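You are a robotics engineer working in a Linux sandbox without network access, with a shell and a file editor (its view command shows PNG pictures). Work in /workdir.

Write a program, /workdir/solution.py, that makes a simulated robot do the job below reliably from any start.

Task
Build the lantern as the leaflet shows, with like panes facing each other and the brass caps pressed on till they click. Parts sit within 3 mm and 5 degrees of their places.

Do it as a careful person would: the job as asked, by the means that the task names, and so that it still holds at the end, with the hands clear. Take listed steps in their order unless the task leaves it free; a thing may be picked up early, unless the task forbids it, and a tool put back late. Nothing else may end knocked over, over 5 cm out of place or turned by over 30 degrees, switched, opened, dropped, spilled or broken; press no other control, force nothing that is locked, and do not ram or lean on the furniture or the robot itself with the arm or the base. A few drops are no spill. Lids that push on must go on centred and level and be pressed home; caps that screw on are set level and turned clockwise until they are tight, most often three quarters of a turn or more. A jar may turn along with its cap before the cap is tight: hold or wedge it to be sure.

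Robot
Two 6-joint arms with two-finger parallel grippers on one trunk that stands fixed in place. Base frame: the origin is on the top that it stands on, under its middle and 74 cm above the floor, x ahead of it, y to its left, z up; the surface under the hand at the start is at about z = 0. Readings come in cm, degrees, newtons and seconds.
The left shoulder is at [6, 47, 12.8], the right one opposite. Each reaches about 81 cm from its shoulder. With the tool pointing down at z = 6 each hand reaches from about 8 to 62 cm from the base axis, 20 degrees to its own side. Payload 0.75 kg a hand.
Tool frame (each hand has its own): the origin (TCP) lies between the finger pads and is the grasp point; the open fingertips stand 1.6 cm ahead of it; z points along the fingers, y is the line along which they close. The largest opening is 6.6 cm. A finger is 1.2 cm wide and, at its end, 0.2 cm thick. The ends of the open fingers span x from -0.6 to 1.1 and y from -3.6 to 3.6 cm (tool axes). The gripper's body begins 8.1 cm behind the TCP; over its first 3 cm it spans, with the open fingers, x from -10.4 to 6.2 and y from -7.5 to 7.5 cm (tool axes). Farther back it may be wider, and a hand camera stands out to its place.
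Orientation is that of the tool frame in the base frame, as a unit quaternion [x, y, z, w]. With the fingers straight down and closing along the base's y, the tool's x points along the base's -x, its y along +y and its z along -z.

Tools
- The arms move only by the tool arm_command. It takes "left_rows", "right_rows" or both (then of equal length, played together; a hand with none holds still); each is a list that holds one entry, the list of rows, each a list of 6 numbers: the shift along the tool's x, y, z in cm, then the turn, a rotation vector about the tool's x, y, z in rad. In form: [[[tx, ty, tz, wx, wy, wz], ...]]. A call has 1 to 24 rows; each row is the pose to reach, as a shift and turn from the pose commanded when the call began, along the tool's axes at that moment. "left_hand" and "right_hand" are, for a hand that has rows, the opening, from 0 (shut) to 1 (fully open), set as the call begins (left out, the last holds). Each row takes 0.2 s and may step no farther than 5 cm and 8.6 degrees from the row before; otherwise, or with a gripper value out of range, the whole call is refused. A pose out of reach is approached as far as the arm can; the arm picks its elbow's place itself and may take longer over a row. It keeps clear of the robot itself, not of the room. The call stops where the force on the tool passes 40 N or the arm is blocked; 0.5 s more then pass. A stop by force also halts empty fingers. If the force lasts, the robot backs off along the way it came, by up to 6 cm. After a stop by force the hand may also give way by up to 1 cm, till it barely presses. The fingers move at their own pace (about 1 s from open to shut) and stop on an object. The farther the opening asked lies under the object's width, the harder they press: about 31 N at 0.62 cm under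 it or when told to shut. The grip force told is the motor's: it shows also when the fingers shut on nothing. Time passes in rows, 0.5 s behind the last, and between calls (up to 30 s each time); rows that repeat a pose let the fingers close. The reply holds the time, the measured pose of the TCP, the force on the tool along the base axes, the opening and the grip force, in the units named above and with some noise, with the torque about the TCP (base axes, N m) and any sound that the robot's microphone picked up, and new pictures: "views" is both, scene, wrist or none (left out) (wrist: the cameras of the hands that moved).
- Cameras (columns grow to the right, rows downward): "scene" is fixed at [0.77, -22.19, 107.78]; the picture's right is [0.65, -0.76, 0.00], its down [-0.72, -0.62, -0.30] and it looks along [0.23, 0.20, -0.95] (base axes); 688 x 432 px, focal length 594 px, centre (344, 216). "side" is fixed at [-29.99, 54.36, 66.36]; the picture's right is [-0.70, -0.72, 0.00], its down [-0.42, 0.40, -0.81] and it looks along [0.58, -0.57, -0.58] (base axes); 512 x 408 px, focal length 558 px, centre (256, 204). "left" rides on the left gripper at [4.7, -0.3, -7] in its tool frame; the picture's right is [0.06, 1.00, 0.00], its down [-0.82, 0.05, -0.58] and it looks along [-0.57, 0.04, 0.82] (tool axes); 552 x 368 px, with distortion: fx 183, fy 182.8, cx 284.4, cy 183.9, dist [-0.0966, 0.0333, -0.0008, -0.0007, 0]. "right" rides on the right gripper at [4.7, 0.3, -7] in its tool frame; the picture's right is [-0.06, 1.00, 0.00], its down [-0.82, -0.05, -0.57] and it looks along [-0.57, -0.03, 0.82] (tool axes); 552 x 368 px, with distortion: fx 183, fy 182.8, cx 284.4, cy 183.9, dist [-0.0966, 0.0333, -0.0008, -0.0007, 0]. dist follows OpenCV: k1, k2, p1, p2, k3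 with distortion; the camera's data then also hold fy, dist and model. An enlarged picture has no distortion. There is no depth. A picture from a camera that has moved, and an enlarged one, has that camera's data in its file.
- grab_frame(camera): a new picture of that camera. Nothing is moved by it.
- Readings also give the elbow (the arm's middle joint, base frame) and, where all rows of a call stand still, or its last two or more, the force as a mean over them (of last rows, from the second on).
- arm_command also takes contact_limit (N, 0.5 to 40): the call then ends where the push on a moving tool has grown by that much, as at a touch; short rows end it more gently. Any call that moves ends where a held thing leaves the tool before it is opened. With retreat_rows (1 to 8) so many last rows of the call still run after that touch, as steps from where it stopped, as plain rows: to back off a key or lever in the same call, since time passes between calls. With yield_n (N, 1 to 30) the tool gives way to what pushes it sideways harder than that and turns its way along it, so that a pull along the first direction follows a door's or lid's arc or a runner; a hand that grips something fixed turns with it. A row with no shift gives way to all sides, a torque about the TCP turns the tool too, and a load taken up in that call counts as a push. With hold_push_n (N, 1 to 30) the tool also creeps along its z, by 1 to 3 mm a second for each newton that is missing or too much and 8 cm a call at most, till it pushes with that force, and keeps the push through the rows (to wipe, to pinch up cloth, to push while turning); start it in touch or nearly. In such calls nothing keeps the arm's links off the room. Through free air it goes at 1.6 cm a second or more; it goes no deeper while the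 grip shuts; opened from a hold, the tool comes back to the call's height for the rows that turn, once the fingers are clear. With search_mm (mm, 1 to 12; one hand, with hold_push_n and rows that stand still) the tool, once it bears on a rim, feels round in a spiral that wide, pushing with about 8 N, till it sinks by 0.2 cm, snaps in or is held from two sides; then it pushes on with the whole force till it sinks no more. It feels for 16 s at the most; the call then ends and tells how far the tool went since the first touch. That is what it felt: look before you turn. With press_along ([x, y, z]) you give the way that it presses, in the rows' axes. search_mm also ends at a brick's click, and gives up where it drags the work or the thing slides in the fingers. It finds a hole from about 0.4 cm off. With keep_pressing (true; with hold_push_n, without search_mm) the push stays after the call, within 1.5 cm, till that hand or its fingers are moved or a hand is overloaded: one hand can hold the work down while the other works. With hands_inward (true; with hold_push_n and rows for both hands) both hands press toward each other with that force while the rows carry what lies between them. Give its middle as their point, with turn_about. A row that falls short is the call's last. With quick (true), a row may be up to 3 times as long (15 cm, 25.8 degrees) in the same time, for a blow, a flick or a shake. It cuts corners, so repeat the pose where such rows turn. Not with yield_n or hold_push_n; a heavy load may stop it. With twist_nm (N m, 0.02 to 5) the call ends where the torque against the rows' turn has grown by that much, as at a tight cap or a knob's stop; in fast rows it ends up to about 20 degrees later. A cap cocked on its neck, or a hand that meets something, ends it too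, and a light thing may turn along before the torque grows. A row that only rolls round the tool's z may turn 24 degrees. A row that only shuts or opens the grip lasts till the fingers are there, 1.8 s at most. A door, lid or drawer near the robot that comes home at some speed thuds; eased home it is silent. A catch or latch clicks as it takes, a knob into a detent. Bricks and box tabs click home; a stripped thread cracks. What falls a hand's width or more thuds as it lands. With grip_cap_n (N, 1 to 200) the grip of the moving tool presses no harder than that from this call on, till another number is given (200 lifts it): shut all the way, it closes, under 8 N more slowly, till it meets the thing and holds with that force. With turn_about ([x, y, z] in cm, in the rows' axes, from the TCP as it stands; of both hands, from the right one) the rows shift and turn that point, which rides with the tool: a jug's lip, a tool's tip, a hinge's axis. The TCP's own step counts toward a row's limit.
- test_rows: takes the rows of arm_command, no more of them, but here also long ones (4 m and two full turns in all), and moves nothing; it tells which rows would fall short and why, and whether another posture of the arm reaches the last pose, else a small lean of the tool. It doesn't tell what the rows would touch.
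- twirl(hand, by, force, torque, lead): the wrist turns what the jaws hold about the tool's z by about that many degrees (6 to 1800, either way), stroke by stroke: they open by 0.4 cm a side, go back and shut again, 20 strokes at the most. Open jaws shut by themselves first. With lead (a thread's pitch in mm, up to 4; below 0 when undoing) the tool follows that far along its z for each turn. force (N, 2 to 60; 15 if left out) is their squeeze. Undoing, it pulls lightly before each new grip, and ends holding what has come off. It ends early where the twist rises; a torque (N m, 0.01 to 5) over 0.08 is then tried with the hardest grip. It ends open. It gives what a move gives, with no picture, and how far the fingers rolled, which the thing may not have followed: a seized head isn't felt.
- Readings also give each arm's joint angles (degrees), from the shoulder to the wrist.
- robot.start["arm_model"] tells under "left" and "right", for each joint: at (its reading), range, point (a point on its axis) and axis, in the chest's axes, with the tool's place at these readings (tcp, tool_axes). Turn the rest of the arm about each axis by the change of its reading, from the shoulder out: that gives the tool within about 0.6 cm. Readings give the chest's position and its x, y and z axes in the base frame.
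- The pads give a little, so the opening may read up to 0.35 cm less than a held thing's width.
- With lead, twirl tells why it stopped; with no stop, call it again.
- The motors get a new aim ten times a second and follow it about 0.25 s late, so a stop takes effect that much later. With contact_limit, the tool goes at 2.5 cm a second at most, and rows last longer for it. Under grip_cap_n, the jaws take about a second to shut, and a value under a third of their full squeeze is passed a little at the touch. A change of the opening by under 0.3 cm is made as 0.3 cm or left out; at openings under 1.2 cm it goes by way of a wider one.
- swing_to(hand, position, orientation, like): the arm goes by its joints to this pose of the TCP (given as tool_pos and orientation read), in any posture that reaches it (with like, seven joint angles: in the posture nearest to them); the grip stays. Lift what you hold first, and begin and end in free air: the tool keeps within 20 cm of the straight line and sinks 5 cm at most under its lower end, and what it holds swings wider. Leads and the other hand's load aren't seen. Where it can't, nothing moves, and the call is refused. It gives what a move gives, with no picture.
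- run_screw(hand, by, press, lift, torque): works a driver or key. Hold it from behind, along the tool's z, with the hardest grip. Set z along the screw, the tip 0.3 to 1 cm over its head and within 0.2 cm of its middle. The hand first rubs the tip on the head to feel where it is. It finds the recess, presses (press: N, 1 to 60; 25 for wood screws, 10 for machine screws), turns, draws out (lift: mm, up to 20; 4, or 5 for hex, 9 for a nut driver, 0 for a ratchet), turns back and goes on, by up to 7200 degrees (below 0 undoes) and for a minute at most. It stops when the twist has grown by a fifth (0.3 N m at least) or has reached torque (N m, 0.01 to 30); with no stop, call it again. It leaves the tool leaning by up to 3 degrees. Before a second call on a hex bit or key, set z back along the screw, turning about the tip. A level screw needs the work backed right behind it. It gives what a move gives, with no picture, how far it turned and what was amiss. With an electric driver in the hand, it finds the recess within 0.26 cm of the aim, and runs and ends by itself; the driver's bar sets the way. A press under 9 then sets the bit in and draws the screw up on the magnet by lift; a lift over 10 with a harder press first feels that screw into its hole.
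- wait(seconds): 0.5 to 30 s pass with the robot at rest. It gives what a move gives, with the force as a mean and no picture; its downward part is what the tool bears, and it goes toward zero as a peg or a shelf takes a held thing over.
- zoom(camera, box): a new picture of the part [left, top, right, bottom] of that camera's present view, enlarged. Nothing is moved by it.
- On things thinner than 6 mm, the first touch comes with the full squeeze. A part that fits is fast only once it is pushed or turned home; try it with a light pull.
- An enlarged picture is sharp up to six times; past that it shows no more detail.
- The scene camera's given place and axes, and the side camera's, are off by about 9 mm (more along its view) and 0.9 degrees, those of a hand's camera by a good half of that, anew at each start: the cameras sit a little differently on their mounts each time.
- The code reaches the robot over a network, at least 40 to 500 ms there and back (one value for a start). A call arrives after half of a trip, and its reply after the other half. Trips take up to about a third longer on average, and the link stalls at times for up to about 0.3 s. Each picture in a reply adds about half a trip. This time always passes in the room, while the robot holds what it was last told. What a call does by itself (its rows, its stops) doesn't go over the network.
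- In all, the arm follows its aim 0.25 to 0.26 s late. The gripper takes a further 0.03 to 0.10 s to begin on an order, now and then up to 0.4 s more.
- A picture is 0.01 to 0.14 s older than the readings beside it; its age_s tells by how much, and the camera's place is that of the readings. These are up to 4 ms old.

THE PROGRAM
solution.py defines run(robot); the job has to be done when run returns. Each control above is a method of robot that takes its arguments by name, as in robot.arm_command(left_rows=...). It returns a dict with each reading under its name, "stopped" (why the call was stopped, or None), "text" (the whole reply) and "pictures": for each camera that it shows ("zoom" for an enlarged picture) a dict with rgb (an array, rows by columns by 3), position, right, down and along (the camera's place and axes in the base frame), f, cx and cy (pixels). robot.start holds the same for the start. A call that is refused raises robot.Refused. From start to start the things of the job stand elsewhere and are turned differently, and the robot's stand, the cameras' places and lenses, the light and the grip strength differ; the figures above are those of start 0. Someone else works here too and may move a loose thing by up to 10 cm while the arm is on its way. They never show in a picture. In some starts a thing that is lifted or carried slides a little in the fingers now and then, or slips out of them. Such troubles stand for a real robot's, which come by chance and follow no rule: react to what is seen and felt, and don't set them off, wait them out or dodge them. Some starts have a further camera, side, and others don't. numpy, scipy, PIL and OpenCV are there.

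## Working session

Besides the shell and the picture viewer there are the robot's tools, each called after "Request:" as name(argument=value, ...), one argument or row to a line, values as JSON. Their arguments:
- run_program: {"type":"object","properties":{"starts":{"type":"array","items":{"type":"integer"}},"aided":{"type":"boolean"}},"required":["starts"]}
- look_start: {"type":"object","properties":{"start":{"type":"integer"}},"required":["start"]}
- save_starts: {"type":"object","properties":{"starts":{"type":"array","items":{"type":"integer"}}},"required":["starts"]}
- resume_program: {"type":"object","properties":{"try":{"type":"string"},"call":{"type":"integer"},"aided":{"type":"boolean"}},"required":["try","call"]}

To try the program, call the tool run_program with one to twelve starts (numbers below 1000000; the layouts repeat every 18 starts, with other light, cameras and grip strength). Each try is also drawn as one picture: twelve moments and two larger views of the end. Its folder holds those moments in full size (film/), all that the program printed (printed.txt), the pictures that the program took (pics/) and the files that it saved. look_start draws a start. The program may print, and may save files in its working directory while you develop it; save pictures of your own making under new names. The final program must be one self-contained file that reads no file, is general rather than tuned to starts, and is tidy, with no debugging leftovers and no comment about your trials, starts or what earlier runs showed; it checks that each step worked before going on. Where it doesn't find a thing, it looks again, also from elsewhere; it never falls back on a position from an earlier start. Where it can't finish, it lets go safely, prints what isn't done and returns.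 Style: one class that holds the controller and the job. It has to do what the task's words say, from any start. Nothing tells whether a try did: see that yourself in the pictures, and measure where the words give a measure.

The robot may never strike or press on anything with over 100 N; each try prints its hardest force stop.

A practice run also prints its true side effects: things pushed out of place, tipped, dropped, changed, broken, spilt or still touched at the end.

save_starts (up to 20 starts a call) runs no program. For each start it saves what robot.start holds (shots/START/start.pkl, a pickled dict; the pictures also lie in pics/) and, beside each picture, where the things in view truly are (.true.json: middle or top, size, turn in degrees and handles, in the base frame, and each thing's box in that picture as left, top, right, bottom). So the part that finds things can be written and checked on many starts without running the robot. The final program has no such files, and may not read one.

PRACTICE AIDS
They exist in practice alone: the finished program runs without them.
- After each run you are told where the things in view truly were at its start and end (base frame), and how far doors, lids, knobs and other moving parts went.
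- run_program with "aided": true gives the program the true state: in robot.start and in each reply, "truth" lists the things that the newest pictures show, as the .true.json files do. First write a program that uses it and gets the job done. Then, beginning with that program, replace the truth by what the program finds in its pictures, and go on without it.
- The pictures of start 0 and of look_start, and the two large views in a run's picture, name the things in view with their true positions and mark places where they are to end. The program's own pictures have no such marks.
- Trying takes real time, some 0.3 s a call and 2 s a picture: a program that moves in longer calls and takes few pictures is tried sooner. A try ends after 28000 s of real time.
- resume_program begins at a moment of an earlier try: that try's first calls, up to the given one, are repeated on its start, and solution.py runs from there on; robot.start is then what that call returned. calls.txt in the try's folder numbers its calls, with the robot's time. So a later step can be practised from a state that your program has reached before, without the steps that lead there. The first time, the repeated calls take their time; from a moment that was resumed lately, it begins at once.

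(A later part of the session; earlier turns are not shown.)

```bash
cd /workdir; cat src/a_geometry.py src/b_kit.py
```

```text
"""Builds the lantern of the leaflet with two arms.

All places are kept in the board's frame: its origin lies on the table under the middle of the mat,
x points away from the robot and z up. Lengths are in cm and joint angles in degrees. Cameras and
parts are located by fitting the edges of a model of the kit to the pictures.
"""
import itertools
from types import SimpleNamespace as Record

import cv2
import numpy as np
from scipy.spatial import ConvexHull
from scipy.spatial.transform import Rotation

HANDS = ("left", "right")
UP = np.array([0.0, 0.0, 1.0])


# ---------------------------------------------------------------- poses

def pose(rotation=None, position=(0, 0, 0)):
    T = np.eye(4)
    T[:3, 3] = position
    if rotation is not None:
        T[:3, :3] = rotation
    return T


def at(x, y, z, yaw=0.0):
    return pose(spin(2, yaw), (x, y, z))


def spin(axis, degrees):
    """Rotation matrices about the x, y or z axis (0, 1, 2), for one angle or an array of them."""
    angle = np.radians(degrees)
    i, j = (axis + 1) % 3, (axis + 2) % 3
    R = np.zeros(np.shape(angle) + (3, 3))
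    R[..., axis, axis] = 1
    R[..., i, i] = R[..., j, j] = np.cos(angle)
    R[..., j, i] = np.sin(angle)
    R[..., i, j] = -R[..., j, i]
    return R


def inverse(T):
    return pose(T[:3, :3].T, -T[:3, :3].T @ T[:3, 3])


def apply(T, points):
    return np.asarray(points, float) @ T[:3, :3].T + T[:3, 3]


def shifted(T, shift):
    return pose(T[:3, :3], T[:3, 3] + shift)


def nudged(T, step):
    """T after a shift and a turn (a rotation vector, about T's origin), both in the outer axes."""
    return pose(Rotation.from_rotvec(step[3:]).as_matrix() @ T[:3, :3], T[:3, 3] + step[:3])


def nudged_against(T, step):
    """Where a camera at T must be to see the world as if that had taken the step about the camera."""
    R = Rotation.from_rotvec(-step[3:]).as_matrix()
    return pose(R @ T[:3, :3], T[:3, 3] - R @ step[:3])


def offset(A, B):
    """The step that nudges B to A; both may be stacks of poses."""
    turn = Rotation.from_matrix(A[..., :3, :3] @ np.swapaxes(B[..., :3, :3], -1, -2))
    return np.concatenate([A[..., :3, 3] - B[..., :3, 3], turn.as_rotvec()], -1)


def unit(v):
    return v / (np.linalg.norm(v, axis=-1, keepdims=True) + 1e-12)


def angle_between(a, b):
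    return float(np.degrees(np.arccos(np.clip(unit(a) @ unit(b), -1, 1))))


def spread(shift, turn, axes=np.eye(3)):
    """Covariance of a pose from its standard deviations (cm, degrees) along the given axes."""
    deviations = np.r_[np.broadcast_to(shift, 3), np.radians(np.broadcast_to(turn, 3))]
    A = np.kron(np.eye(2), axes) * deviations
    return A @ A.T


def leaning(azimuth, lean, roll=0.0):
    """Tool axes that point down, leaning towards the azimuth; at roll 0 the camera is the low side."""
    return spin(2, azimuth) @ spin(1, 180.0 - lean) @ spin(2, roll)


def about(covariance, lever):
    """The covariance of a pose that shifts and turns about a point; its origin lies `lever` from there."""
    carry = np.eye(6)
    carry[:3, 3:] = np.cross(np.eye(3), lever).T
    return carry @ covariance @ carry.T


# ---------------------------------------------------------------- shapes

def hull(points):
    """A convex solid: its planes, and its edges as rows of both ends, both normals and sharpness."""
    points = np.asarray(points, float)
    h = ConvexHull(points)
    edges = []
    for i, neighbours in enumerate(h.neighbors):
        for k, j in enumerate(neighbours):
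            n, m = h.equations[i, :3], h.equations[j, :3]
            if i < j and n @ m < 0.9999:
                a, b = points[np.delete(h.simplices[i], k)]
                edges.append(np.r_[a, b, n, m, n @ m < 0.6])
    centre = (points.min(0) + points.max(0)) / 2
    return Record(planes=np.unique(h.equations.round(6), axis=0), edges=np.array(edges), centre=centre,
                  radius=np.linalg.norm(points - centre, axis=1).max())


def box(xs, ys, zs, bevel=0.0):
    corners = np.array(list(itertools.product(xs, ys, zs)), float)
    inward = np.sign(corners.mean(0) - corners) * bevel
    return hull(np.unique(np.vstack([corners + inward * (1 - keep) for keep in np.eye(3)]), axis=0))


def ring(radius, z, centre=(0, 0), sides=28):
    a = (np.arange(sides) + 0.5) * 2 * np.pi / sides
    radius = radius * 2 / (1 + np.cos(np.pi / sides))
    return np.c_[centre[0] + radius * np.cos(a), centre[1] + radius * np.sin(a), np.full(sides, z)]


def square(half, z, centre=(0, 0)):
    return np.array([[centre[0] + i * half, centre[1] + j * half, z] for i, j in CORNERS])


def turned(*profile, sides=28):
    """A convex solid of revolution about z from pairs of radius and height."""
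    return hull(np.vstack([ring(r, z, sides=sides) for r, z in profile]))


def lines(points, normal=UP, closed=True):
    """Edges that are drawn on a face, like the rim of a hole."""
    points = np.asarray(points, float)
    ends = zip(points, np.roll(points, -1, 0)) if closed else zip(points[:-1], points[1:])
    return np.array([np.r_[a, b, normal, normal, 1] for a, b in ends])


def along_edges(edges, counts):
    """Points spread evenly over the edges, and the index of the edge that each lies on."""
    index = np.repeat(np.arange(len(edges)), counts)
    share = (np.arange(len(index)) - np.repeat(np.cumsum(counts) - counts, counts) + 0.5) / counts[index]
    return edges[index, :3] + share[:, None] * (edges[index, 3:6] - edges[index, :3]), index


def shape(solids, marks=(), grain=0.7):
    """Convex solids and marks on them, with points on their edges for clearance checks."""
    edges = np.vstack([s.edges for s in solids])
    counts = np.ceil(np.linalg.norm(edges[:, 3:6] - edges[:, :3], axis=1) / grain).astype(int)
    points = np.vstack([edges[:, :3], along_edges(edges, counts)[0]])
    points = points[np.unique((points * 2 / grain).round(), axis=0, return_index=True)[1]]
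    centre = (points.min(0) + points.max(0)) / 2
    return Record(solids=solids, edges=np.vstack([edges, *marks]), points=points, centre=centre,
                  radius=np.linalg.norm(points - centre, axis=1).max())


def depth_outside(solid, points):
    """How far the points lie outside the solid; never more than their true distance."""
    return (points @ solid.planes[:, :3].T + solid.planes[:, 3]).max(-1)


def hidden(eye, points, bodies, grown=-0.03):
    """Which of the points lie behind or within one of the bodies, grown by so much, seen from the eye."""
    result = np.zeros(len(points), bool)
    for body in bodies:
        into = inverse(body.T)
        start, rays = apply(into, eye), (points - eye) @ into[:3, :3].T
        lengths = (rays * rays).sum(1)
        for solid in body.shape.solids:
            share = np.clip(rays @ (solid.centre - start) / lengths, 0, 1)
            miss = ((start + share[:, None] * rays - solid.centre) ** 2).sum(1)
            near = np.flatnonzero((miss < (solid.radius + grown) ** 2) & ~result)
            height = solid.planes[:, :3] @ start + solid.planes[:, 3] - grown
            if len(near) and height.max() > 0:
                rate = rays[near] @ solid.planes[:, :3].T + 1e-12
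                crossing = -height / rate
                enter = np.where(rate < 0, crossing, 0).max(1)
                result[near] = np.maximum(enter, 0) < np.minimum(np.where(rate > 0, crossing, 1).min(1), 1)
    return result


def floor_under(points, bodies):
    """The height of the highest surface of the bodies that is below each point or round it."""
    floor = np.zeros(len(points))
    for body in bodies:
        for solid in body.shape.solids:
            normals = solid.planes[:, :3] @ body.T[:3, :3].T
            rise = normals[:, 2] + 1e-9
            z = (normals @ body.T[:3, 3] - solid.planes[:, 3] - points[:, :2] @ normals[:, :2].T) / rise
            top, bottom = z[:, rise > 0].min(1), z[:, rise < 0].max(1)
            floor = np.where((bottom < top) & (bottom < points[:, 2]), np.maximum(floor, top), floor)
    return floor


# ---------------------------------------------------------------- the kit

CORNERS = ((-1, -1), (1, -1), (1, 1), (-1, 1))
BOARD_TOP, MAT_TOP = 1.4, 1.6
BASE_HEIGHT, SOCKET_DEPTH, RECESS_DEPTH, POST_PITCH = 2.6, 1.6, 1.6, 5.0
POST_HEIGHT, PIN_HEIGHT, PANE_HEIGHT, FRAME_HEIGHT, PLUG_HEIGHT = 10.5, 2.3, 10.4, 1.4, 0.8
POST_RACK = [at(8.5, y, 3.2) for y in (16.5, 23.0, 29.5, 36.0)]
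PANE_RACK = [at(7.5, y, 1.4) for y in (-16.5, -22.7, -28.9, -35.1)]
FRAME_REST = at(-5.5, 28.0, 2.3)
RACK_DEPTH = 1.6


def post_shape():
    """The origin lies in the post's shoulder; the grooves are in its +x and -y faces."""
    tenon = hull(np.vstack([square(0.71, 0), square(0.71, -1.42), square(0.53, -SOCKET_DEPTH)]))
    pin = turned((0.45, POST_HEIGHT), (0.45, POST_HEIGHT + 1.7), (0.18, POST_HEIGHT + PIN_HEIGHT), sides=16)
    grooves = []
    for R in (np.eye(3), spin(2, -90)):
        grooves += [lines([R @ (1.1, y, z) for z in (0, POST_HEIGHT)], R[:, 0], False) for y in (-0.35, 0.35)]
        notch = ((1.1, -0.35), (0.55, -0.35), (0.55, 0.35), (1.1, 0.35))
        grooves.append(lines([R @ (x, y, POST_HEIGHT) for x, y in notch], closed=False))
    return shape([box((-1.1, 1.1), (-1.1, 1.1), (0, POST_HEIGHT)), tenon, pin], grooves)


def corner_places(pitch=POST_PITCH):
    return [(i * pitch, j * pitch) for i, j in CORNERS]


SHAPES = {
    "board": shape([box((-14.5, 14.5), (-40, 40), (0, BOARD_TOP)),
                    box((-9.5, 9.5), (-9.5, 9.5), (BOARD_TOP, MAT_TOP)),
                    box((6.5, 10.5), (13.75, 38.75), (BOARD_TOP, 3.2)),
                    box((2.0, 13.0), (-37.5, -14.1), (BOARD_TOP, 3.0)),
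                    box((-11.5, -10.5), (20, 36), (BOARD_TOP, 2.3)), box((-0.5, 0.5), (20, 36), (BOARD_TOP, 2.3))],
                   [lines(square(0.765, 3.2, T[:2, 3])) for T in POST_RACK], grain=1.5),
    "base": shape([box((-7, 7), (-7, 7), (0, BASE_HEIGHT))],
                  [lines(square(0.765, BASE_HEIGHT, c)) for c in corner_places()]
                  + [lines(ring(2.09, BASE_HEIGHT))]),
    "post": post_shape(),
    "pane": shape([box((-4.35, 4.35), (-0.3, 0.3), (0, PANE_HEIGHT))]),
    "frame": shape([box((-6.8, 6.8), (-6.8, 6.8), (0, FRAME_HEIGHT))],
                   [lines(ring(0.55, FRAME_HEIGHT, c, 12)) for c in corner_places()]
                   + [lines(ring(3.05, FRAME_HEIGHT))]),
    "candle": shape([turned((2.0, 0), (2.0, 4.0)), turned((0.25, 4.0), (0.45, 4.7), (0.1, 5.9), sides=12)]),
    "cap": shape([turned((0.9, 0), (0.9, 1.25), (0.78, 1.6), (0.5, 1.87), (0.15, 2.0))], grain=0.4),
    "lid": shape([turned((2.7, 0), (2.9, 0.3), (2.9, PLUG_HEIGHT)), turned((3.7, PLUG_HEIGHT), (3.7, 1.4), (1.0, 2.0)),
                  turned((1.0, 2.0), (1.0, 4.0), (0.8, 4.2))]),
    "leaflet": shape([hull([(x, y, z) for x, z in ((0, 0), (14.5, 27), (25, 0)) for y in (-20.7, 20.7)])], grain=1.5),
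}
LANTERN = shape([box((-7, 7), (-7, 7), (0, BASE_HEIGHT + POST_HEIGHT + FRAME_HEIGHT))])
TABLE = shape([box((-90, 90), (-110, 110), (-5, 0))], grain=50)

# How each kind of part is held: the pads' points on it with the azimuths that the tool may lean
# towards (None: any), how far ahead of the TCP they touch, its width there, the opening on the way
# to it and from it, how far the fingers draw back, how far it sinks into its place, and its mass.
SQUARE = (0, 90, 180, 270)
HANDLING = {
    "candle": Record(pads=[((0, 0, 3.25), None)], ahead=0.5, width=4.0, wide=6.4, loose=5.2, back=5.0,
                     sink=RECESS_DEPTH, mass=0.04),
    "post": Record(pads=[((0, 0, 8.9), SQUARE)], ahead=0.4, width=2.2, wide=4.2, loose=3.6, back=6.5,
                   sink=SOCKET_DEPTH, mass=0.035),
    "pane": Record(pads=[((x, 0, 9.3), (0, 180)) for x in (0, -1.5, 1.5)], ahead=0.8, width=0.6, wide=2.8,
                   loose=1.8, back=5.0, sink=POST_HEIGHT, mass=0.06),
    "frame": Record(pads=[(spin(2, a) @ (4.925, 0, 0.7), (a - 90, a + 90)) for a in SQUARE], ahead=0.7, width=3.75,
                    wide=5.8, loose=4.8, back=4.5, sink=PIN_HEIGHT, mass=0.11),
    "cap": Record(pads=[((0, 0, 1.0), None)], ahead=1.0, width=1.8, wide=3.8, loose=3.0, back=3.5,
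                  sink=PIN_HEIGHT - FRAME_HEIGHT, mass=0.03),
    "dome": Record(pads=[((0, 0, 2.5), None)], ahead=1.6, wide=0.45, loose=0.45, back=2.5, sink=0),
    "lid": Record(pads=[((0, 0, 3.2), None)], ahead=0.8, width=2.0, wide=4.4, loose=3.4, back=4.0,
                  sink=PLUG_HEIGHT, mass=0.04),
}
ROUND = ("candle", "cap", "lid")
FLOORS = ("table", "board", "base", "frame")

# What gives each kind of part away: its tint, points that have it, and the tilts at which it comes to rest.
LOOKS = {
    "candle": Record(tint="white", points=np.vstack([ring(r, z, sides=8) for r in (0.8, 1.4) for z in (2.2, 3.6)]), tilts=(0, 90)),
    "post": Record(tint="brass", points=np.vstack([ring(0.2, POST_HEIGHT + z, sides=4) for z in (0.5, 1.0, 1.5)]), tilts=(90,)),
    "pane": Record(tint=None, points=np.array(list(itertools.product((-3, -1, 1, 3), (0,), (1.7, 4, 6.4, 8.7)))), tilts=(90,)),
    "frame": Record(tint=None, points=square(5, 0.7), tilts=(0,)),
    "cap": Record(tint="brass", points=np.vstack([ring(0.6, z, sides=8) for z in (0.3, 0.9, 1.4)]), tilts=(0, 90)),
    "lid": Record(tint="orange", points=np.vstack([ring(0.6, z, sides=8) for z in (2.8, 3.7)]), tilts=(0, 22)),
}


def new_part(kind, T=None):
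    return Record(kind=kind, shape=SHAPES[kind], T=T, placed=False, lost=T is None, misses=[], haunts=[],
                  tint=LOOKS[kind].tint if kind in LOOKS else None)


def shade_chart():
    """Points on the flat tops of the kit and on the table round it, and how bright they are."""
    x, y = [a.ravel() for a in np.meshgrid(np.arange(-19.2, 16.5, 1.9), np.arange(-44.65, 45, 1.9))]
    z, shade = np.zeros(len(x)), np.full(len(x), 0.6)
    for (x0, x1, y0, y1), top, value in (((-14.5, 14.5, -40, 40), BOARD_TOP, 1.0), ((-9.5, 9.5, -9.5, 9.5), MAT_TOP, 0.15),
                                         ((-7, 7, -7, 7), 4.2, 0.35), ((6.5, 10.5, 13.75, 38.75), 3.2, 0.2),
                                         ((2, 13, -37.5, -14.1), 3.0, 0.2), ((-12.3, 1.3, 21.2, 34.8), 3.7, 1.0)):
        within = (x > x0) & (x < x1) & (y > y0) & (y < y1)
        z[within], shade[within] = top, value
    return np.c_[x, y, z], shade.astype(np.float32)
```

```bash
cd /workdir; cat src/c_edges.py src/d_arm.py
```

```text
# ---------------------------------------------------------------- edges in pictures

def make_view(picture, T, covariance):
    """An undistorted picture with the pose of its camera and the covariance of that pose."""
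    rgb = picture["rgb"]
    return Record(rgb=rgb, image=cv2.GaussianBlur(np.sqrt(rgb.astype(np.float32) + 4), (0, 0), 0.7),
                  f=picture["f"], centre=np.array([picture["cx"], picture["cy"]], float),
                  size=np.array(rgb.shape[1::-1]), T=T, covariance=covariance, maps={}, blockers=[], riders=[])


def camera_pose(picture):
    u, _, vt = np.linalg.svd(np.array([picture["right"], picture["down"], picture["along"]]).T)
    return pose(u @ vt, picture["position"])


def project(view, points):
    local = (points - view.T[:3, 3]) @ view.T[:3, :3]
    return local[..., :2] / np.maximum(local[..., 2:], 0.1) * view.f + view.centre


def in_picture(view, points, border=4):
    uv = project(view, points)
    ahead = (points - view.T[:3, 3]) @ view.T[:3, 2] > 1
    return ahead & ((uv > border) & (uv < view.size - border)).all(-1)


def unseen(view, points, bodies):
    """Which points are hidden by the bodies, by the view's own blockers or by what rides with its camera."""
    riders = [Record(shape=b.shape, T=view.T @ b.T) for b in view.riders]
    return hidden(view.T[:3, 3], points, bodies + view.blockers + riders)


def visible_edges(view, body, bodies, step=6.0, border=4):
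    """Points on the body's outline and sharp edges that the view shows, and the edges' directions.

    Both are in the body's frame, and the points lie about step pixels apart.
    """
    edges = body.shape.edges
    eye = apply(inverse(body.T), view.T[:3, 3])
    sight = eye - edges[:, :3]
    front, other = (sight * edges[:, 6:9]).sum(1) > 0, (sight * edges[:, 9:12]).sum(1) > 0
    edges = edges[(front != other) | (front & (edges[:, 12] > 0))]
    lengths = np.linalg.norm(edges[:, 3:6] - edges[:, :3], axis=1)
    points, index = along_edges(edges, np.ceil(lengths / 0.04).astype(int))
    directions = unit(edges[:, 3:6] - edges[:, :3])[index]
    world = apply(body.T, points)
    stride = project(view, world + 0.04 * directions @ body.T[:3, :3].T) - project(view, world)
    run = np.cumsum(np.linalg.norm(stride, axis=1) * in_picture(view, world, border)) // step
    keep = np.flatnonzero(np.diff(run, prepend=0) > 0)
    keep = keep[~unseen(view, world[keep], bodies)]
    return points[keep], directions[keep]


def edge_geometry(view, T, points, directions):
    """World points, their pixels, the edges' normals in the picture and how a shift moves them across."""
    world = apply(T, points)
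    uv = project(view, world)
    tangent = unit(project(view, world + 0.01 * directions @ T[:3, :3].T) - uv)
    normal = np.c_[-tangent[:, 1], tangent[:, 0]]
    depth = np.maximum((world - view.T[:3, 3]) @ view.T[:3, 2], 0.1)
    across = np.c_[normal * view.f, -(normal * (uv - view.centre)).sum(1)] / depth[:, None]
    return world, uv, normal, across @ view.T[:3, :3].T


def nearest_edge(view, uv, normal, reach):
    """Distance along the normal to the likeliest edge within about reach pixels, and its strength."""
    span = int(2 * reach + 2)
    across, along = np.arange(-span - 1, span + 2), np.arange(-2.0, 3.0)
    tangent = np.c_[normal[:, 1], -normal[:, 0]]
    grid = (uv[:, None, None] - 0.5 + across[:, None, None] * normal[:, None, None]
            + along[:, None] * tangent[:, None, None]).astype(np.float32).reshape(len(uv), -1, 2)
    colours = cv2.remap(view.image, grid[..., 0], grid[..., 1], cv2.INTER_LINEAR, borderMode=cv2.BORDER_REPLICATE)
    colours = colours.reshape(len(uv), len(across), len(along), 3).mean(2)
    slope = np.sqrt(((colours[:, 2:] - colours[:, :-2]) ** 2).mean(2)) / 2
    before, peak, after = slope[:, :-2], slope[:, 1:-1], slope[:, 2:]
    distance = across[2:-2] + np.clip((before - after) / np.minimum(before - 2 * peak + after, -1e-6) / 2, -1, 1)
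    strength = ((peak > before) & (peak >= after) & (peak > 0.06)) * peak / (peak + 0.25)
    best = np.arange(len(uv)), (strength * np.exp(-0.5 * (distance / reach) ** 2)).argmax(1)
    return distance[best], strength[best]


def colour_terms(rgb):
    """Logarithms of the green, and of the red and the blue as shares of the green."""
    logs = np.log(rgb.astype(np.float32) + 6)
    return logs[..., [1, 0, 2]] - logs[..., 1:2] * np.float32((0, 1, 1))


def tinted(view, tint, board_colour):
    """The pixels of a tint, judged against the colour that the board has in this camera."""
    if tint not in view.maps:
        light, red, blue = np.moveaxis(colour_terms(cv2.blur(view.rgb, (3, 3))) - board_colour, -1, 0)
        warm, reddish = blue < -0.28, red > 0.2 + 0.17 * np.minimum(-blue, 1)
        view.maps.update(brass=warm & ~reddish, orange=warm & reddish, teal=(red < -0.4) & (light > -2),
                         white=(blue > 0.1) & (red < -0.05) & (light > -0.15))
    return view.maps[tint]


def edge_maps(view, level):
    """Edge strength for eight directions of the normal, in the picture halved `level` times."""
    if level not in view.maps:
        image = view.image
        for _ in range(level):
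            image = cv2.resize(cv2.GaussianBlur(image, (3, 3), 0), None, fx=0.5, fy=0.5, interpolation=cv2.INTER_AREA)
        gx, gy = cv2.Sobel(image, -1, 1, 0, scale=1 / 8), cv2.Sobel(image, -1, 0, 1, scale=1 / 8)
        xx, xy, yy = [cv2.transform(a * b, np.full((1, 3), 1 / 3)) for a, b in ((gx, gx), (gx, gy), (gy, gy))]
        maps = []
        for a in np.arange(8) * np.pi / 8:
            c, s = float(np.cos(a)), float(np.sin(a))
            across = np.maximum(c * c * xx + 2 * c * s * xy + s * s * yy, 0)
            m = np.maximum(np.sqrt(across) - 1.5 * np.sqrt(np.maximum(xx + yy - across, 0)), 0)
            maps.append(cv2.GaussianBlur((255 * m / (m + 0.4)).astype(np.uint8), (3, 3), 0))
        view.maps[level] = np.array(maps)
    return view.maps[level]


def pixels_after(view, points, pivot, steps):
    """Where the points would show after each of the steps, which turn about the pivot."""
    R = view.T[:3, :3].T @ Rotation.from_rotvec(steps[:, 3:]).as_matrix()
    origin = (pivot + steps[:, :3] - view.T[:3, 3]) @ view.T[:3, :3]
    local = R.astype(np.float32) @ (points - pivot).T.astype(np.float32) + origin[:, :, None].astype(np.float32)
    return local[:, :2] * (view.f / np.maximum(local[:, 2:], 0.1)) + view.centre[:, None].astype(np.float32)


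def cells(image, uv):
    """Rows and columns for stacks of pixel places, and which of them lie in the image."""
    u, v = uv.astype(np.int32).transpose(1, 0, 2)
    inside = (u >= 0) & (u < image.shape[-1]) & (v >= 0) & (v < image.shape[-2])
    return v * inside, u * inside, inside


def breed(score, covariance, rng, tries=2000):
    """The best step by score(steps, scatter): steps are drawn, and the best scattered ever less."""
    values, vectors = np.linalg.eigh(covariance)
    root = vectors * np.sqrt(np.maximum(values, 0))
    draws = rng.normal(size=(tries, 6)) * rng.uniform(0.5, 1.5, (tries, 1))
    draws[0] = 0
    for scatter in (0.4, 0.25, 0.15, 0.08, 0.04, 0.0):
        total = score(draws @ root.T, scatter) * (1 - 0.005 * (draws ** 2).sum(1))
        best = draws[np.argsort(-total)[:40]]
        draws = np.vstack([best, np.repeat(best, 20, 0) + scatter * rng.normal(size=(800, 6))])
    return root @ best[0]


def search_edges(groups, pivot, covariance, rng):
    """The step that best lays edge points on edges. A group is a view, points and their normals."""
    groups = [(view, points, np.round(np.arctan2(n[:, 1], n[:, 0]) * 8 / np.pi).astype(int) % 8)
              for view, points, n in groups if len(points)]
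    if not groups:
        return np.zeros(6)
    sample = rng.multivariate_normal(np.zeros(6), covariance, 60)
    widths = [np.median(pixels_after(view, points, pivot, sample).std(0).max(0)) for view, points, _ in groups]

    def score(steps, scatter):
        total = np.zeros(len(steps))
        for (view, points, direction), width in zip(groups, widths):
            level = int(np.clip(np.round(np.log2(0.4 * scatter * width + 1e-3)), 0, 3))
            maps = edge_maps(view, level)
            row, column, inside = cells(maps, pixels_after(view, points, pivot, steps) / 2 ** level)
            total += np.where(inside, maps[direction, row, column], 15).sum(1)
        return total

    return breed(score, covariance, rng)


def search_shades(view, points, shades, pivot, covariance, rng):
    """The step that best makes the picture's brightness at the points follow their expected shades."""
    grey = view.image[..., :2].mean(2)
    blurred = {size: cv2.GaussianBlur(grey, (0, 0), size) for size in (2, 6)}
    uv = np.stack(np.meshgrid(*[np.arange(4, n + 8, 8) for n in view.size]), -1)
    rays = np.c_[(uv.reshape(-1, 2) - view.centre) / view.f, np.ones(uv.size // 2)]
    covered = hidden(np.zeros(3), 20 * rays, view.riders).reshape(uv.shape[:2])
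    covered = cv2.dilate(covered.astype(np.uint8), np.ones((3, 3), np.uint8)) > 0

    def score(steps, scatter):
        row, column, inside = cells(grey, pixels_after(view, points, pivot, steps))
        inside &= ~covered[row // 8, column // 8]
        weight = inside.astype(np.float32) / np.maximum(inside.sum(1, keepdims=True), 1)
        a, b = [x - (x * weight).sum(1, keepdims=True) for x in (blurred[6 if scatter > 0.2 else 2][row, column], shades)]
        agreement = (a * b * weight).sum(1) / np.sqrt((a * a * weight).sum(1) * (b * b * weight).sum(1) + 1e-6)
        return np.maximum(agreement, 0) * inside.mean(1) ** 0.25

    return breed(score, covariance, rng, 3000)


def adjust(views, bodies, free, reaches=(4, 3, 2, 1.5, 1.2)):
    """Fits the views' poses and those of the free bodies together to the edges in the pictures.

    Each of them has a pose T to start from and a prior with a covariance. They get their new T and
    its covariance `fitted`; each body gets the share of its edges that were found, and their number.
    """
    movers = views + free
    block = {id(m): slice(6 * k, 6 * k + 6) for k, m in enumerate(movers)}
    prior = np.zeros((6 * len(movers),) * 2)
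    for m in movers:
        prior[block[id(m)], block[id(m)]] = np.linalg.inv(m.covariance + spread(1e-3, 1e-3))
    for turn, reach in enumerate(reaches):
        if turn in (0, 2):
            seen = [(v, b, *visible_edges(v, b, bodies)) for v in views for b in bodies]
            seen = [entry for entry in seen if len(entry[2])]
        terms = []
        for view, body, points, directions in seen:
            world, uv, normal, across = edge_geometry(view, body.T, points, directions)
            J = np.zeros((len(uv), len(prior)))
            for m, sign in ((view, -1), (body, 1)):
                if id(m) in block:
                    J[:, block[id(m)]] = sign * np.c_[across, np.cross(world - m.T[:3, 3], across)]
            slack = np.hypot(0.6, 0.03 * np.linalg.norm(across, axis=1))
            terms.append((J, *nearest_edge(view, uv, normal, reach), slack))
        H, step = prior, np.zeros(len(prior))
        if terms:
            J, distance, strength, slack = [np.concatenate(column) for column in zip(*terms)]
            pull = prior @ np.concatenate([offset(m.prior, m.T) for m in movers])
            for _ in range(4):
                weight = 0.3 * strength / slack ** 2 / (1 + ((distance - J @ step) / (reach * slack)) ** 2) ** 2
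                H = prior + J.T @ (J * weight[:, None])
                step = np.linalg.solve(H, pull + J.T @ (weight * distance))
        for m in movers:
            m.T = nudged(m.T, step[block[id(m)]])
    fitted = np.linalg.inv(H)
    for m in movers:
        m.fitted = fitted[block[id(m)], block[id(m)]]
    for m in views + bodies:
        found = [strength * (abs(distance - J @ step) < 1.5 * slack)
                 for (J, distance, strength, slack), (v, b, _, _) in zip(terms, seen) if m is v or m is b]
        m.count = sum(map(len, found))
        m.match = sum(f.sum() for f in found) / max(m.count, 1)


# ---------------------------------------------------------------- the arms

SHOULDER = np.array([6.0, 47.0, 12.8])
UPPER_ARM, FOREARM, WRIST_TO_TCP = np.array([5.955, 0.0, 30.0]), 30.0, 19.98
JOINT_RANGE = np.array([[-110, -70, 24, -125, 12, -170], [110, 66, 165, 125, 122, 170]], float)
FULL_OPENING = 6.6
STIFFNESS = np.array([0.75, 3.6, 3.6, 1.0, 1.0, 1.0])  # N m per degree
HAND_CENTRE = np.array([-1.5, 0.0, -13.0])

# Weight and friction keep each joint behind its aim. The factors of `lead_terms` are learnt while
# the arms move; they start from these values and deviations.
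LEAD_FACTORS = np.array([[0.02, 0, 0.13, 0], [0.17, -0.0305, 0.28, 0.0164], [-0.05, -0.013, 0.25, 0.006],
                         [0.03, -0.045, 0.11, 0], [0.02, -0.038, 0.13, 0], [0, 0, 0.06, 0]])
LEAD_DEVIATIONS = np.array([[0.05, 0, 0.05, 0], [0.2, 0.008, 0.15, 0.005], [0.15, 0.006, 0.1, 0.004],
                            [0.06, 0.015, 0.05, 0.005], [0.06, 0.015, 0.05, 0.005], [0.05, 0.01, 0.04, 0]])

# An arm's calibration: joint offsets, sag of shoulder and elbow, then the shift and turn of the
# arm's foot and of its camera. These are their deviations before anything has been seen.
CALIBRATION_PRIOR = np.r_[1.6, 1.1, 1.1, 3.5, 1.6, 3.0, 0.3, 0.3, 2.0, 2.0, 0.4, 0.15, 0.15, 0.5, [0.5] * 3, [0.5] * 3]

LINK_SHAPES = [
    shape([box((-8, 6), (-6, 6), (-10, 4))], grain=3),
    shape([box((-2.5, 2.5), (-5, 5), (0, 30)), box((-2.5, 9), (-5.5, 5.5), (25, 33.5))], grain=3),
    shape([box((-3, 3), (-5, 5), (0, 12)), box((-2.8, 2.8), (-3.5, 3.5), (12, 32))], grain=2),
    shape([box((-3.8, 2.8), (-7.5, 7.5), (-10.5, -7.5)), box((2.8, 6.2), (-1.2, 1.2), (-10, -7.4)),
           box((-11.5, -3.8), (-2.4, 2.4), (-14.5, -9.3)), box((-4.2, 2.2), (-3.2, 3.2), (-22, -10.5))], grain=1.2),
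]
FINGERS = [shape([hull([(x, side * y, z) for xs, ys, z in (((-0.6, 0.6), (0, 0.25), 1.55),
                                                           ((-3.0, 2.2), (0.6, 2.6), -5.5),
                                                           ((-3.0, 2.2), (0.8, 2.8), -7.5))
                        for x in xs for y in ys])], grain=0.5) for side in (-1, 1)]
FOOT_ZONE = shape([turned((9, -12.8), (9, -5), sides=12)], grain=2)
FIXED_ROBOT = shape([turned((5.5, 0), (5.5, 7)), hull(np.vstack([ring(3, 7, sides=8), ring(3, 60, (-15, 0), 8)]))]
                    + [hull(np.vstack([ring(11.5, z, (6, y), 8) for z in (0, 3)])) for y in (-47, 47)], grain=2)


def stack_poses(R, p):
    T = np.zeros(np.broadcast_shapes(R.shape[:-2], p.shape[:-1]) + (4, 4))
    T[..., :3, :3], T[..., :3, 3], T[..., 3, 3] = R, p, 1
    return T


def small_poses(x):
    """Poses from shifts and small turns in degrees."""
    return stack_poses(spin(0, x[..., 3]) @ spin(1, x[..., 4]) @ spin(2, x[..., 5]), x[..., :3])


def link_poses(side, q):
    """Turret, upper arm, forearm and tool as seen from the shoulder; side is -1 for the left arm."""
    q = np.asarray(q, float)
    turret = spin(2, side * q[..., 0])
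    upper = turret @ spin(1, q[..., 1])
    fore = upper @ spin(1, q[..., 2])
    tool = fore @ spin(2, side * q[..., 3]) @ spin(1, q[..., 4]) @ spin(2, side * q[..., 5])
    elbow = upper @ UPPER_ARM
    tcp = elbow + FOREARM * fore[..., 2] + WRIST_TO_TCP * tool[..., 2]
    return [stack_poses(R, p) for R, p in ((turret, 0 * tcp), (upper, 0 * tcp), (fore, elbow), (tool, tcp))]


def tool_jacobian(side, q):
    """Shift (cm) and turn (rad) of the tool for a degree of each joint."""
    return offset(link_poses(side, q + 0.01 * np.eye(6))[3], link_poses(side, q)[3]).T * 100


def joint_angles(side, T):
    """The joints for tool poses seen from the shoulder, with the elbow up; NaN where out of reach."""
    x, y, z = np.moveaxis(T[..., :3, 3] - WRIST_TO_TCP * T[..., :3, 2], -1, 0)
    upper, crank = np.linalg.norm(UPPER_ARM), np.arctan2(UPPER_ARM[0], UPPER_ARM[2])
    cosine = (x * x + y * y + z * z - upper ** 2 - FOREARM ** 2) / (2 * upper * FOREARM)
    bend = np.arccos(np.where(abs(cosine) < 1, cosine, np.nan))
    swing = np.degrees(np.arctan2(y, x))
    lift = np.degrees(np.arctan2(np.hypot(x, y), z) - crank
                      - np.arctan2(FOREARM * np.sin(bend), upper + FOREARM * np.cos(bend)))
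    elbow = np.degrees(bend + crank)
    M = spin(1, -lift - elbow) @ spin(2, -swing) @ T[..., :3, :3]
    wrist = np.degrees([np.arctan2(M[..., 1, 2], M[..., 0, 2]), np.arccos(np.clip(M[..., 2, 2], -1, 1)),
                        np.arctan2(M[..., 2, 1], -M[..., 2, 0])])
    return np.stack([side * swing, lift, elbow, side * wrist[0], wrist[1], side * wrist[2]], -1)


def leverage(q):
    """How far ahead the wrist is of the shoulder and of the elbow."""
    lift, pitch = np.radians(q[..., 1]), np.radians(q[..., 1] + q[..., 2])
    fore = FOREARM * np.sin(pitch)
    return UPPER_ARM[0] * np.cos(lift) + UPPER_ARM[2] * np.sin(lift) + fore, fore


def joint_errors(q, calibration):
    """True joint angles minus those that are read."""
    reach, fore = leverage(q)
    return (calibration[..., :6] + np.eye(6)[1] * (calibration[..., 6] * (reach - 40) / 20)[..., None]
            + np.eye(6)[2] * (calibration[..., 7] * (fore - 28) / 20)[..., None])


def lever_arms(side, q, point=HAND_CENTRE):
    """How far a point of the tool sinks for a radian of each joint: the lever of a weight there."""
    height = (link_poses(side, q[..., None, :] + np.vstack([np.zeros(6), 0.01 * np.eye(6)]))[3] @ np.r_[point, 1])[..., 2]
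    return (height[..., :1] - height[..., 1:]) / np.radians(0.01)


def lead_terms(side, q, directions):
    """What the lead of an aim over its joint depends on, for joints that move in these directions."""
    lever = lever_arms(side, q)
    return np.stack([np.ones_like(lever), lever, directions + 0 * lever, directions * abs(lever)], -1)


def strain(q):
    """How awkward postures are: stretched, near a joint's end or with a straight wrist."""
    low, high = JOINT_RANGE
    ease = np.minimum((q - low) / (10, 10, 25, 50, 25, 15), (high - q) / (10, 10, 10, 50, 10, 15))
    cost = (np.maximum(1 - ease, 0) ** 2).sum(-1)
    return np.where((ease >= 0).all(-1), cost, np.inf)


def gap_between(a, b, limit):
    """The least distance between two bodies, negative where they overlap, and the limit at most."""
    for one, other in ((a, b), (b, a)):
        relative = inverse(other.T) @ one.T
        centre, points = apply(relative, one.shape.centre), None
        for solid in other.shape.solids:
            if depth_outside(solid, centre) < one.shape.radius + limit:
                points = apply(relative, one.shape.points) if points is None else points
                limit = min(limit, depth_outside(solid, points).min())
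    return limit


def least_gap(these, those, limit):
    if these and those:
        centres = [np.array([apply(b.T, b.shape.centre) for b in group]) for group in (these, those)]
        apart = (np.linalg.norm(centres[0][:, None] - centres[1], axis=2)
                 - np.add.outer([b.shape.radius for b in these], [b.shape.radius for b in those]))
        for i, j in np.argwhere(apart < limit):
            limit = gap_between(these[i], those[j], limit)
    return limit
```

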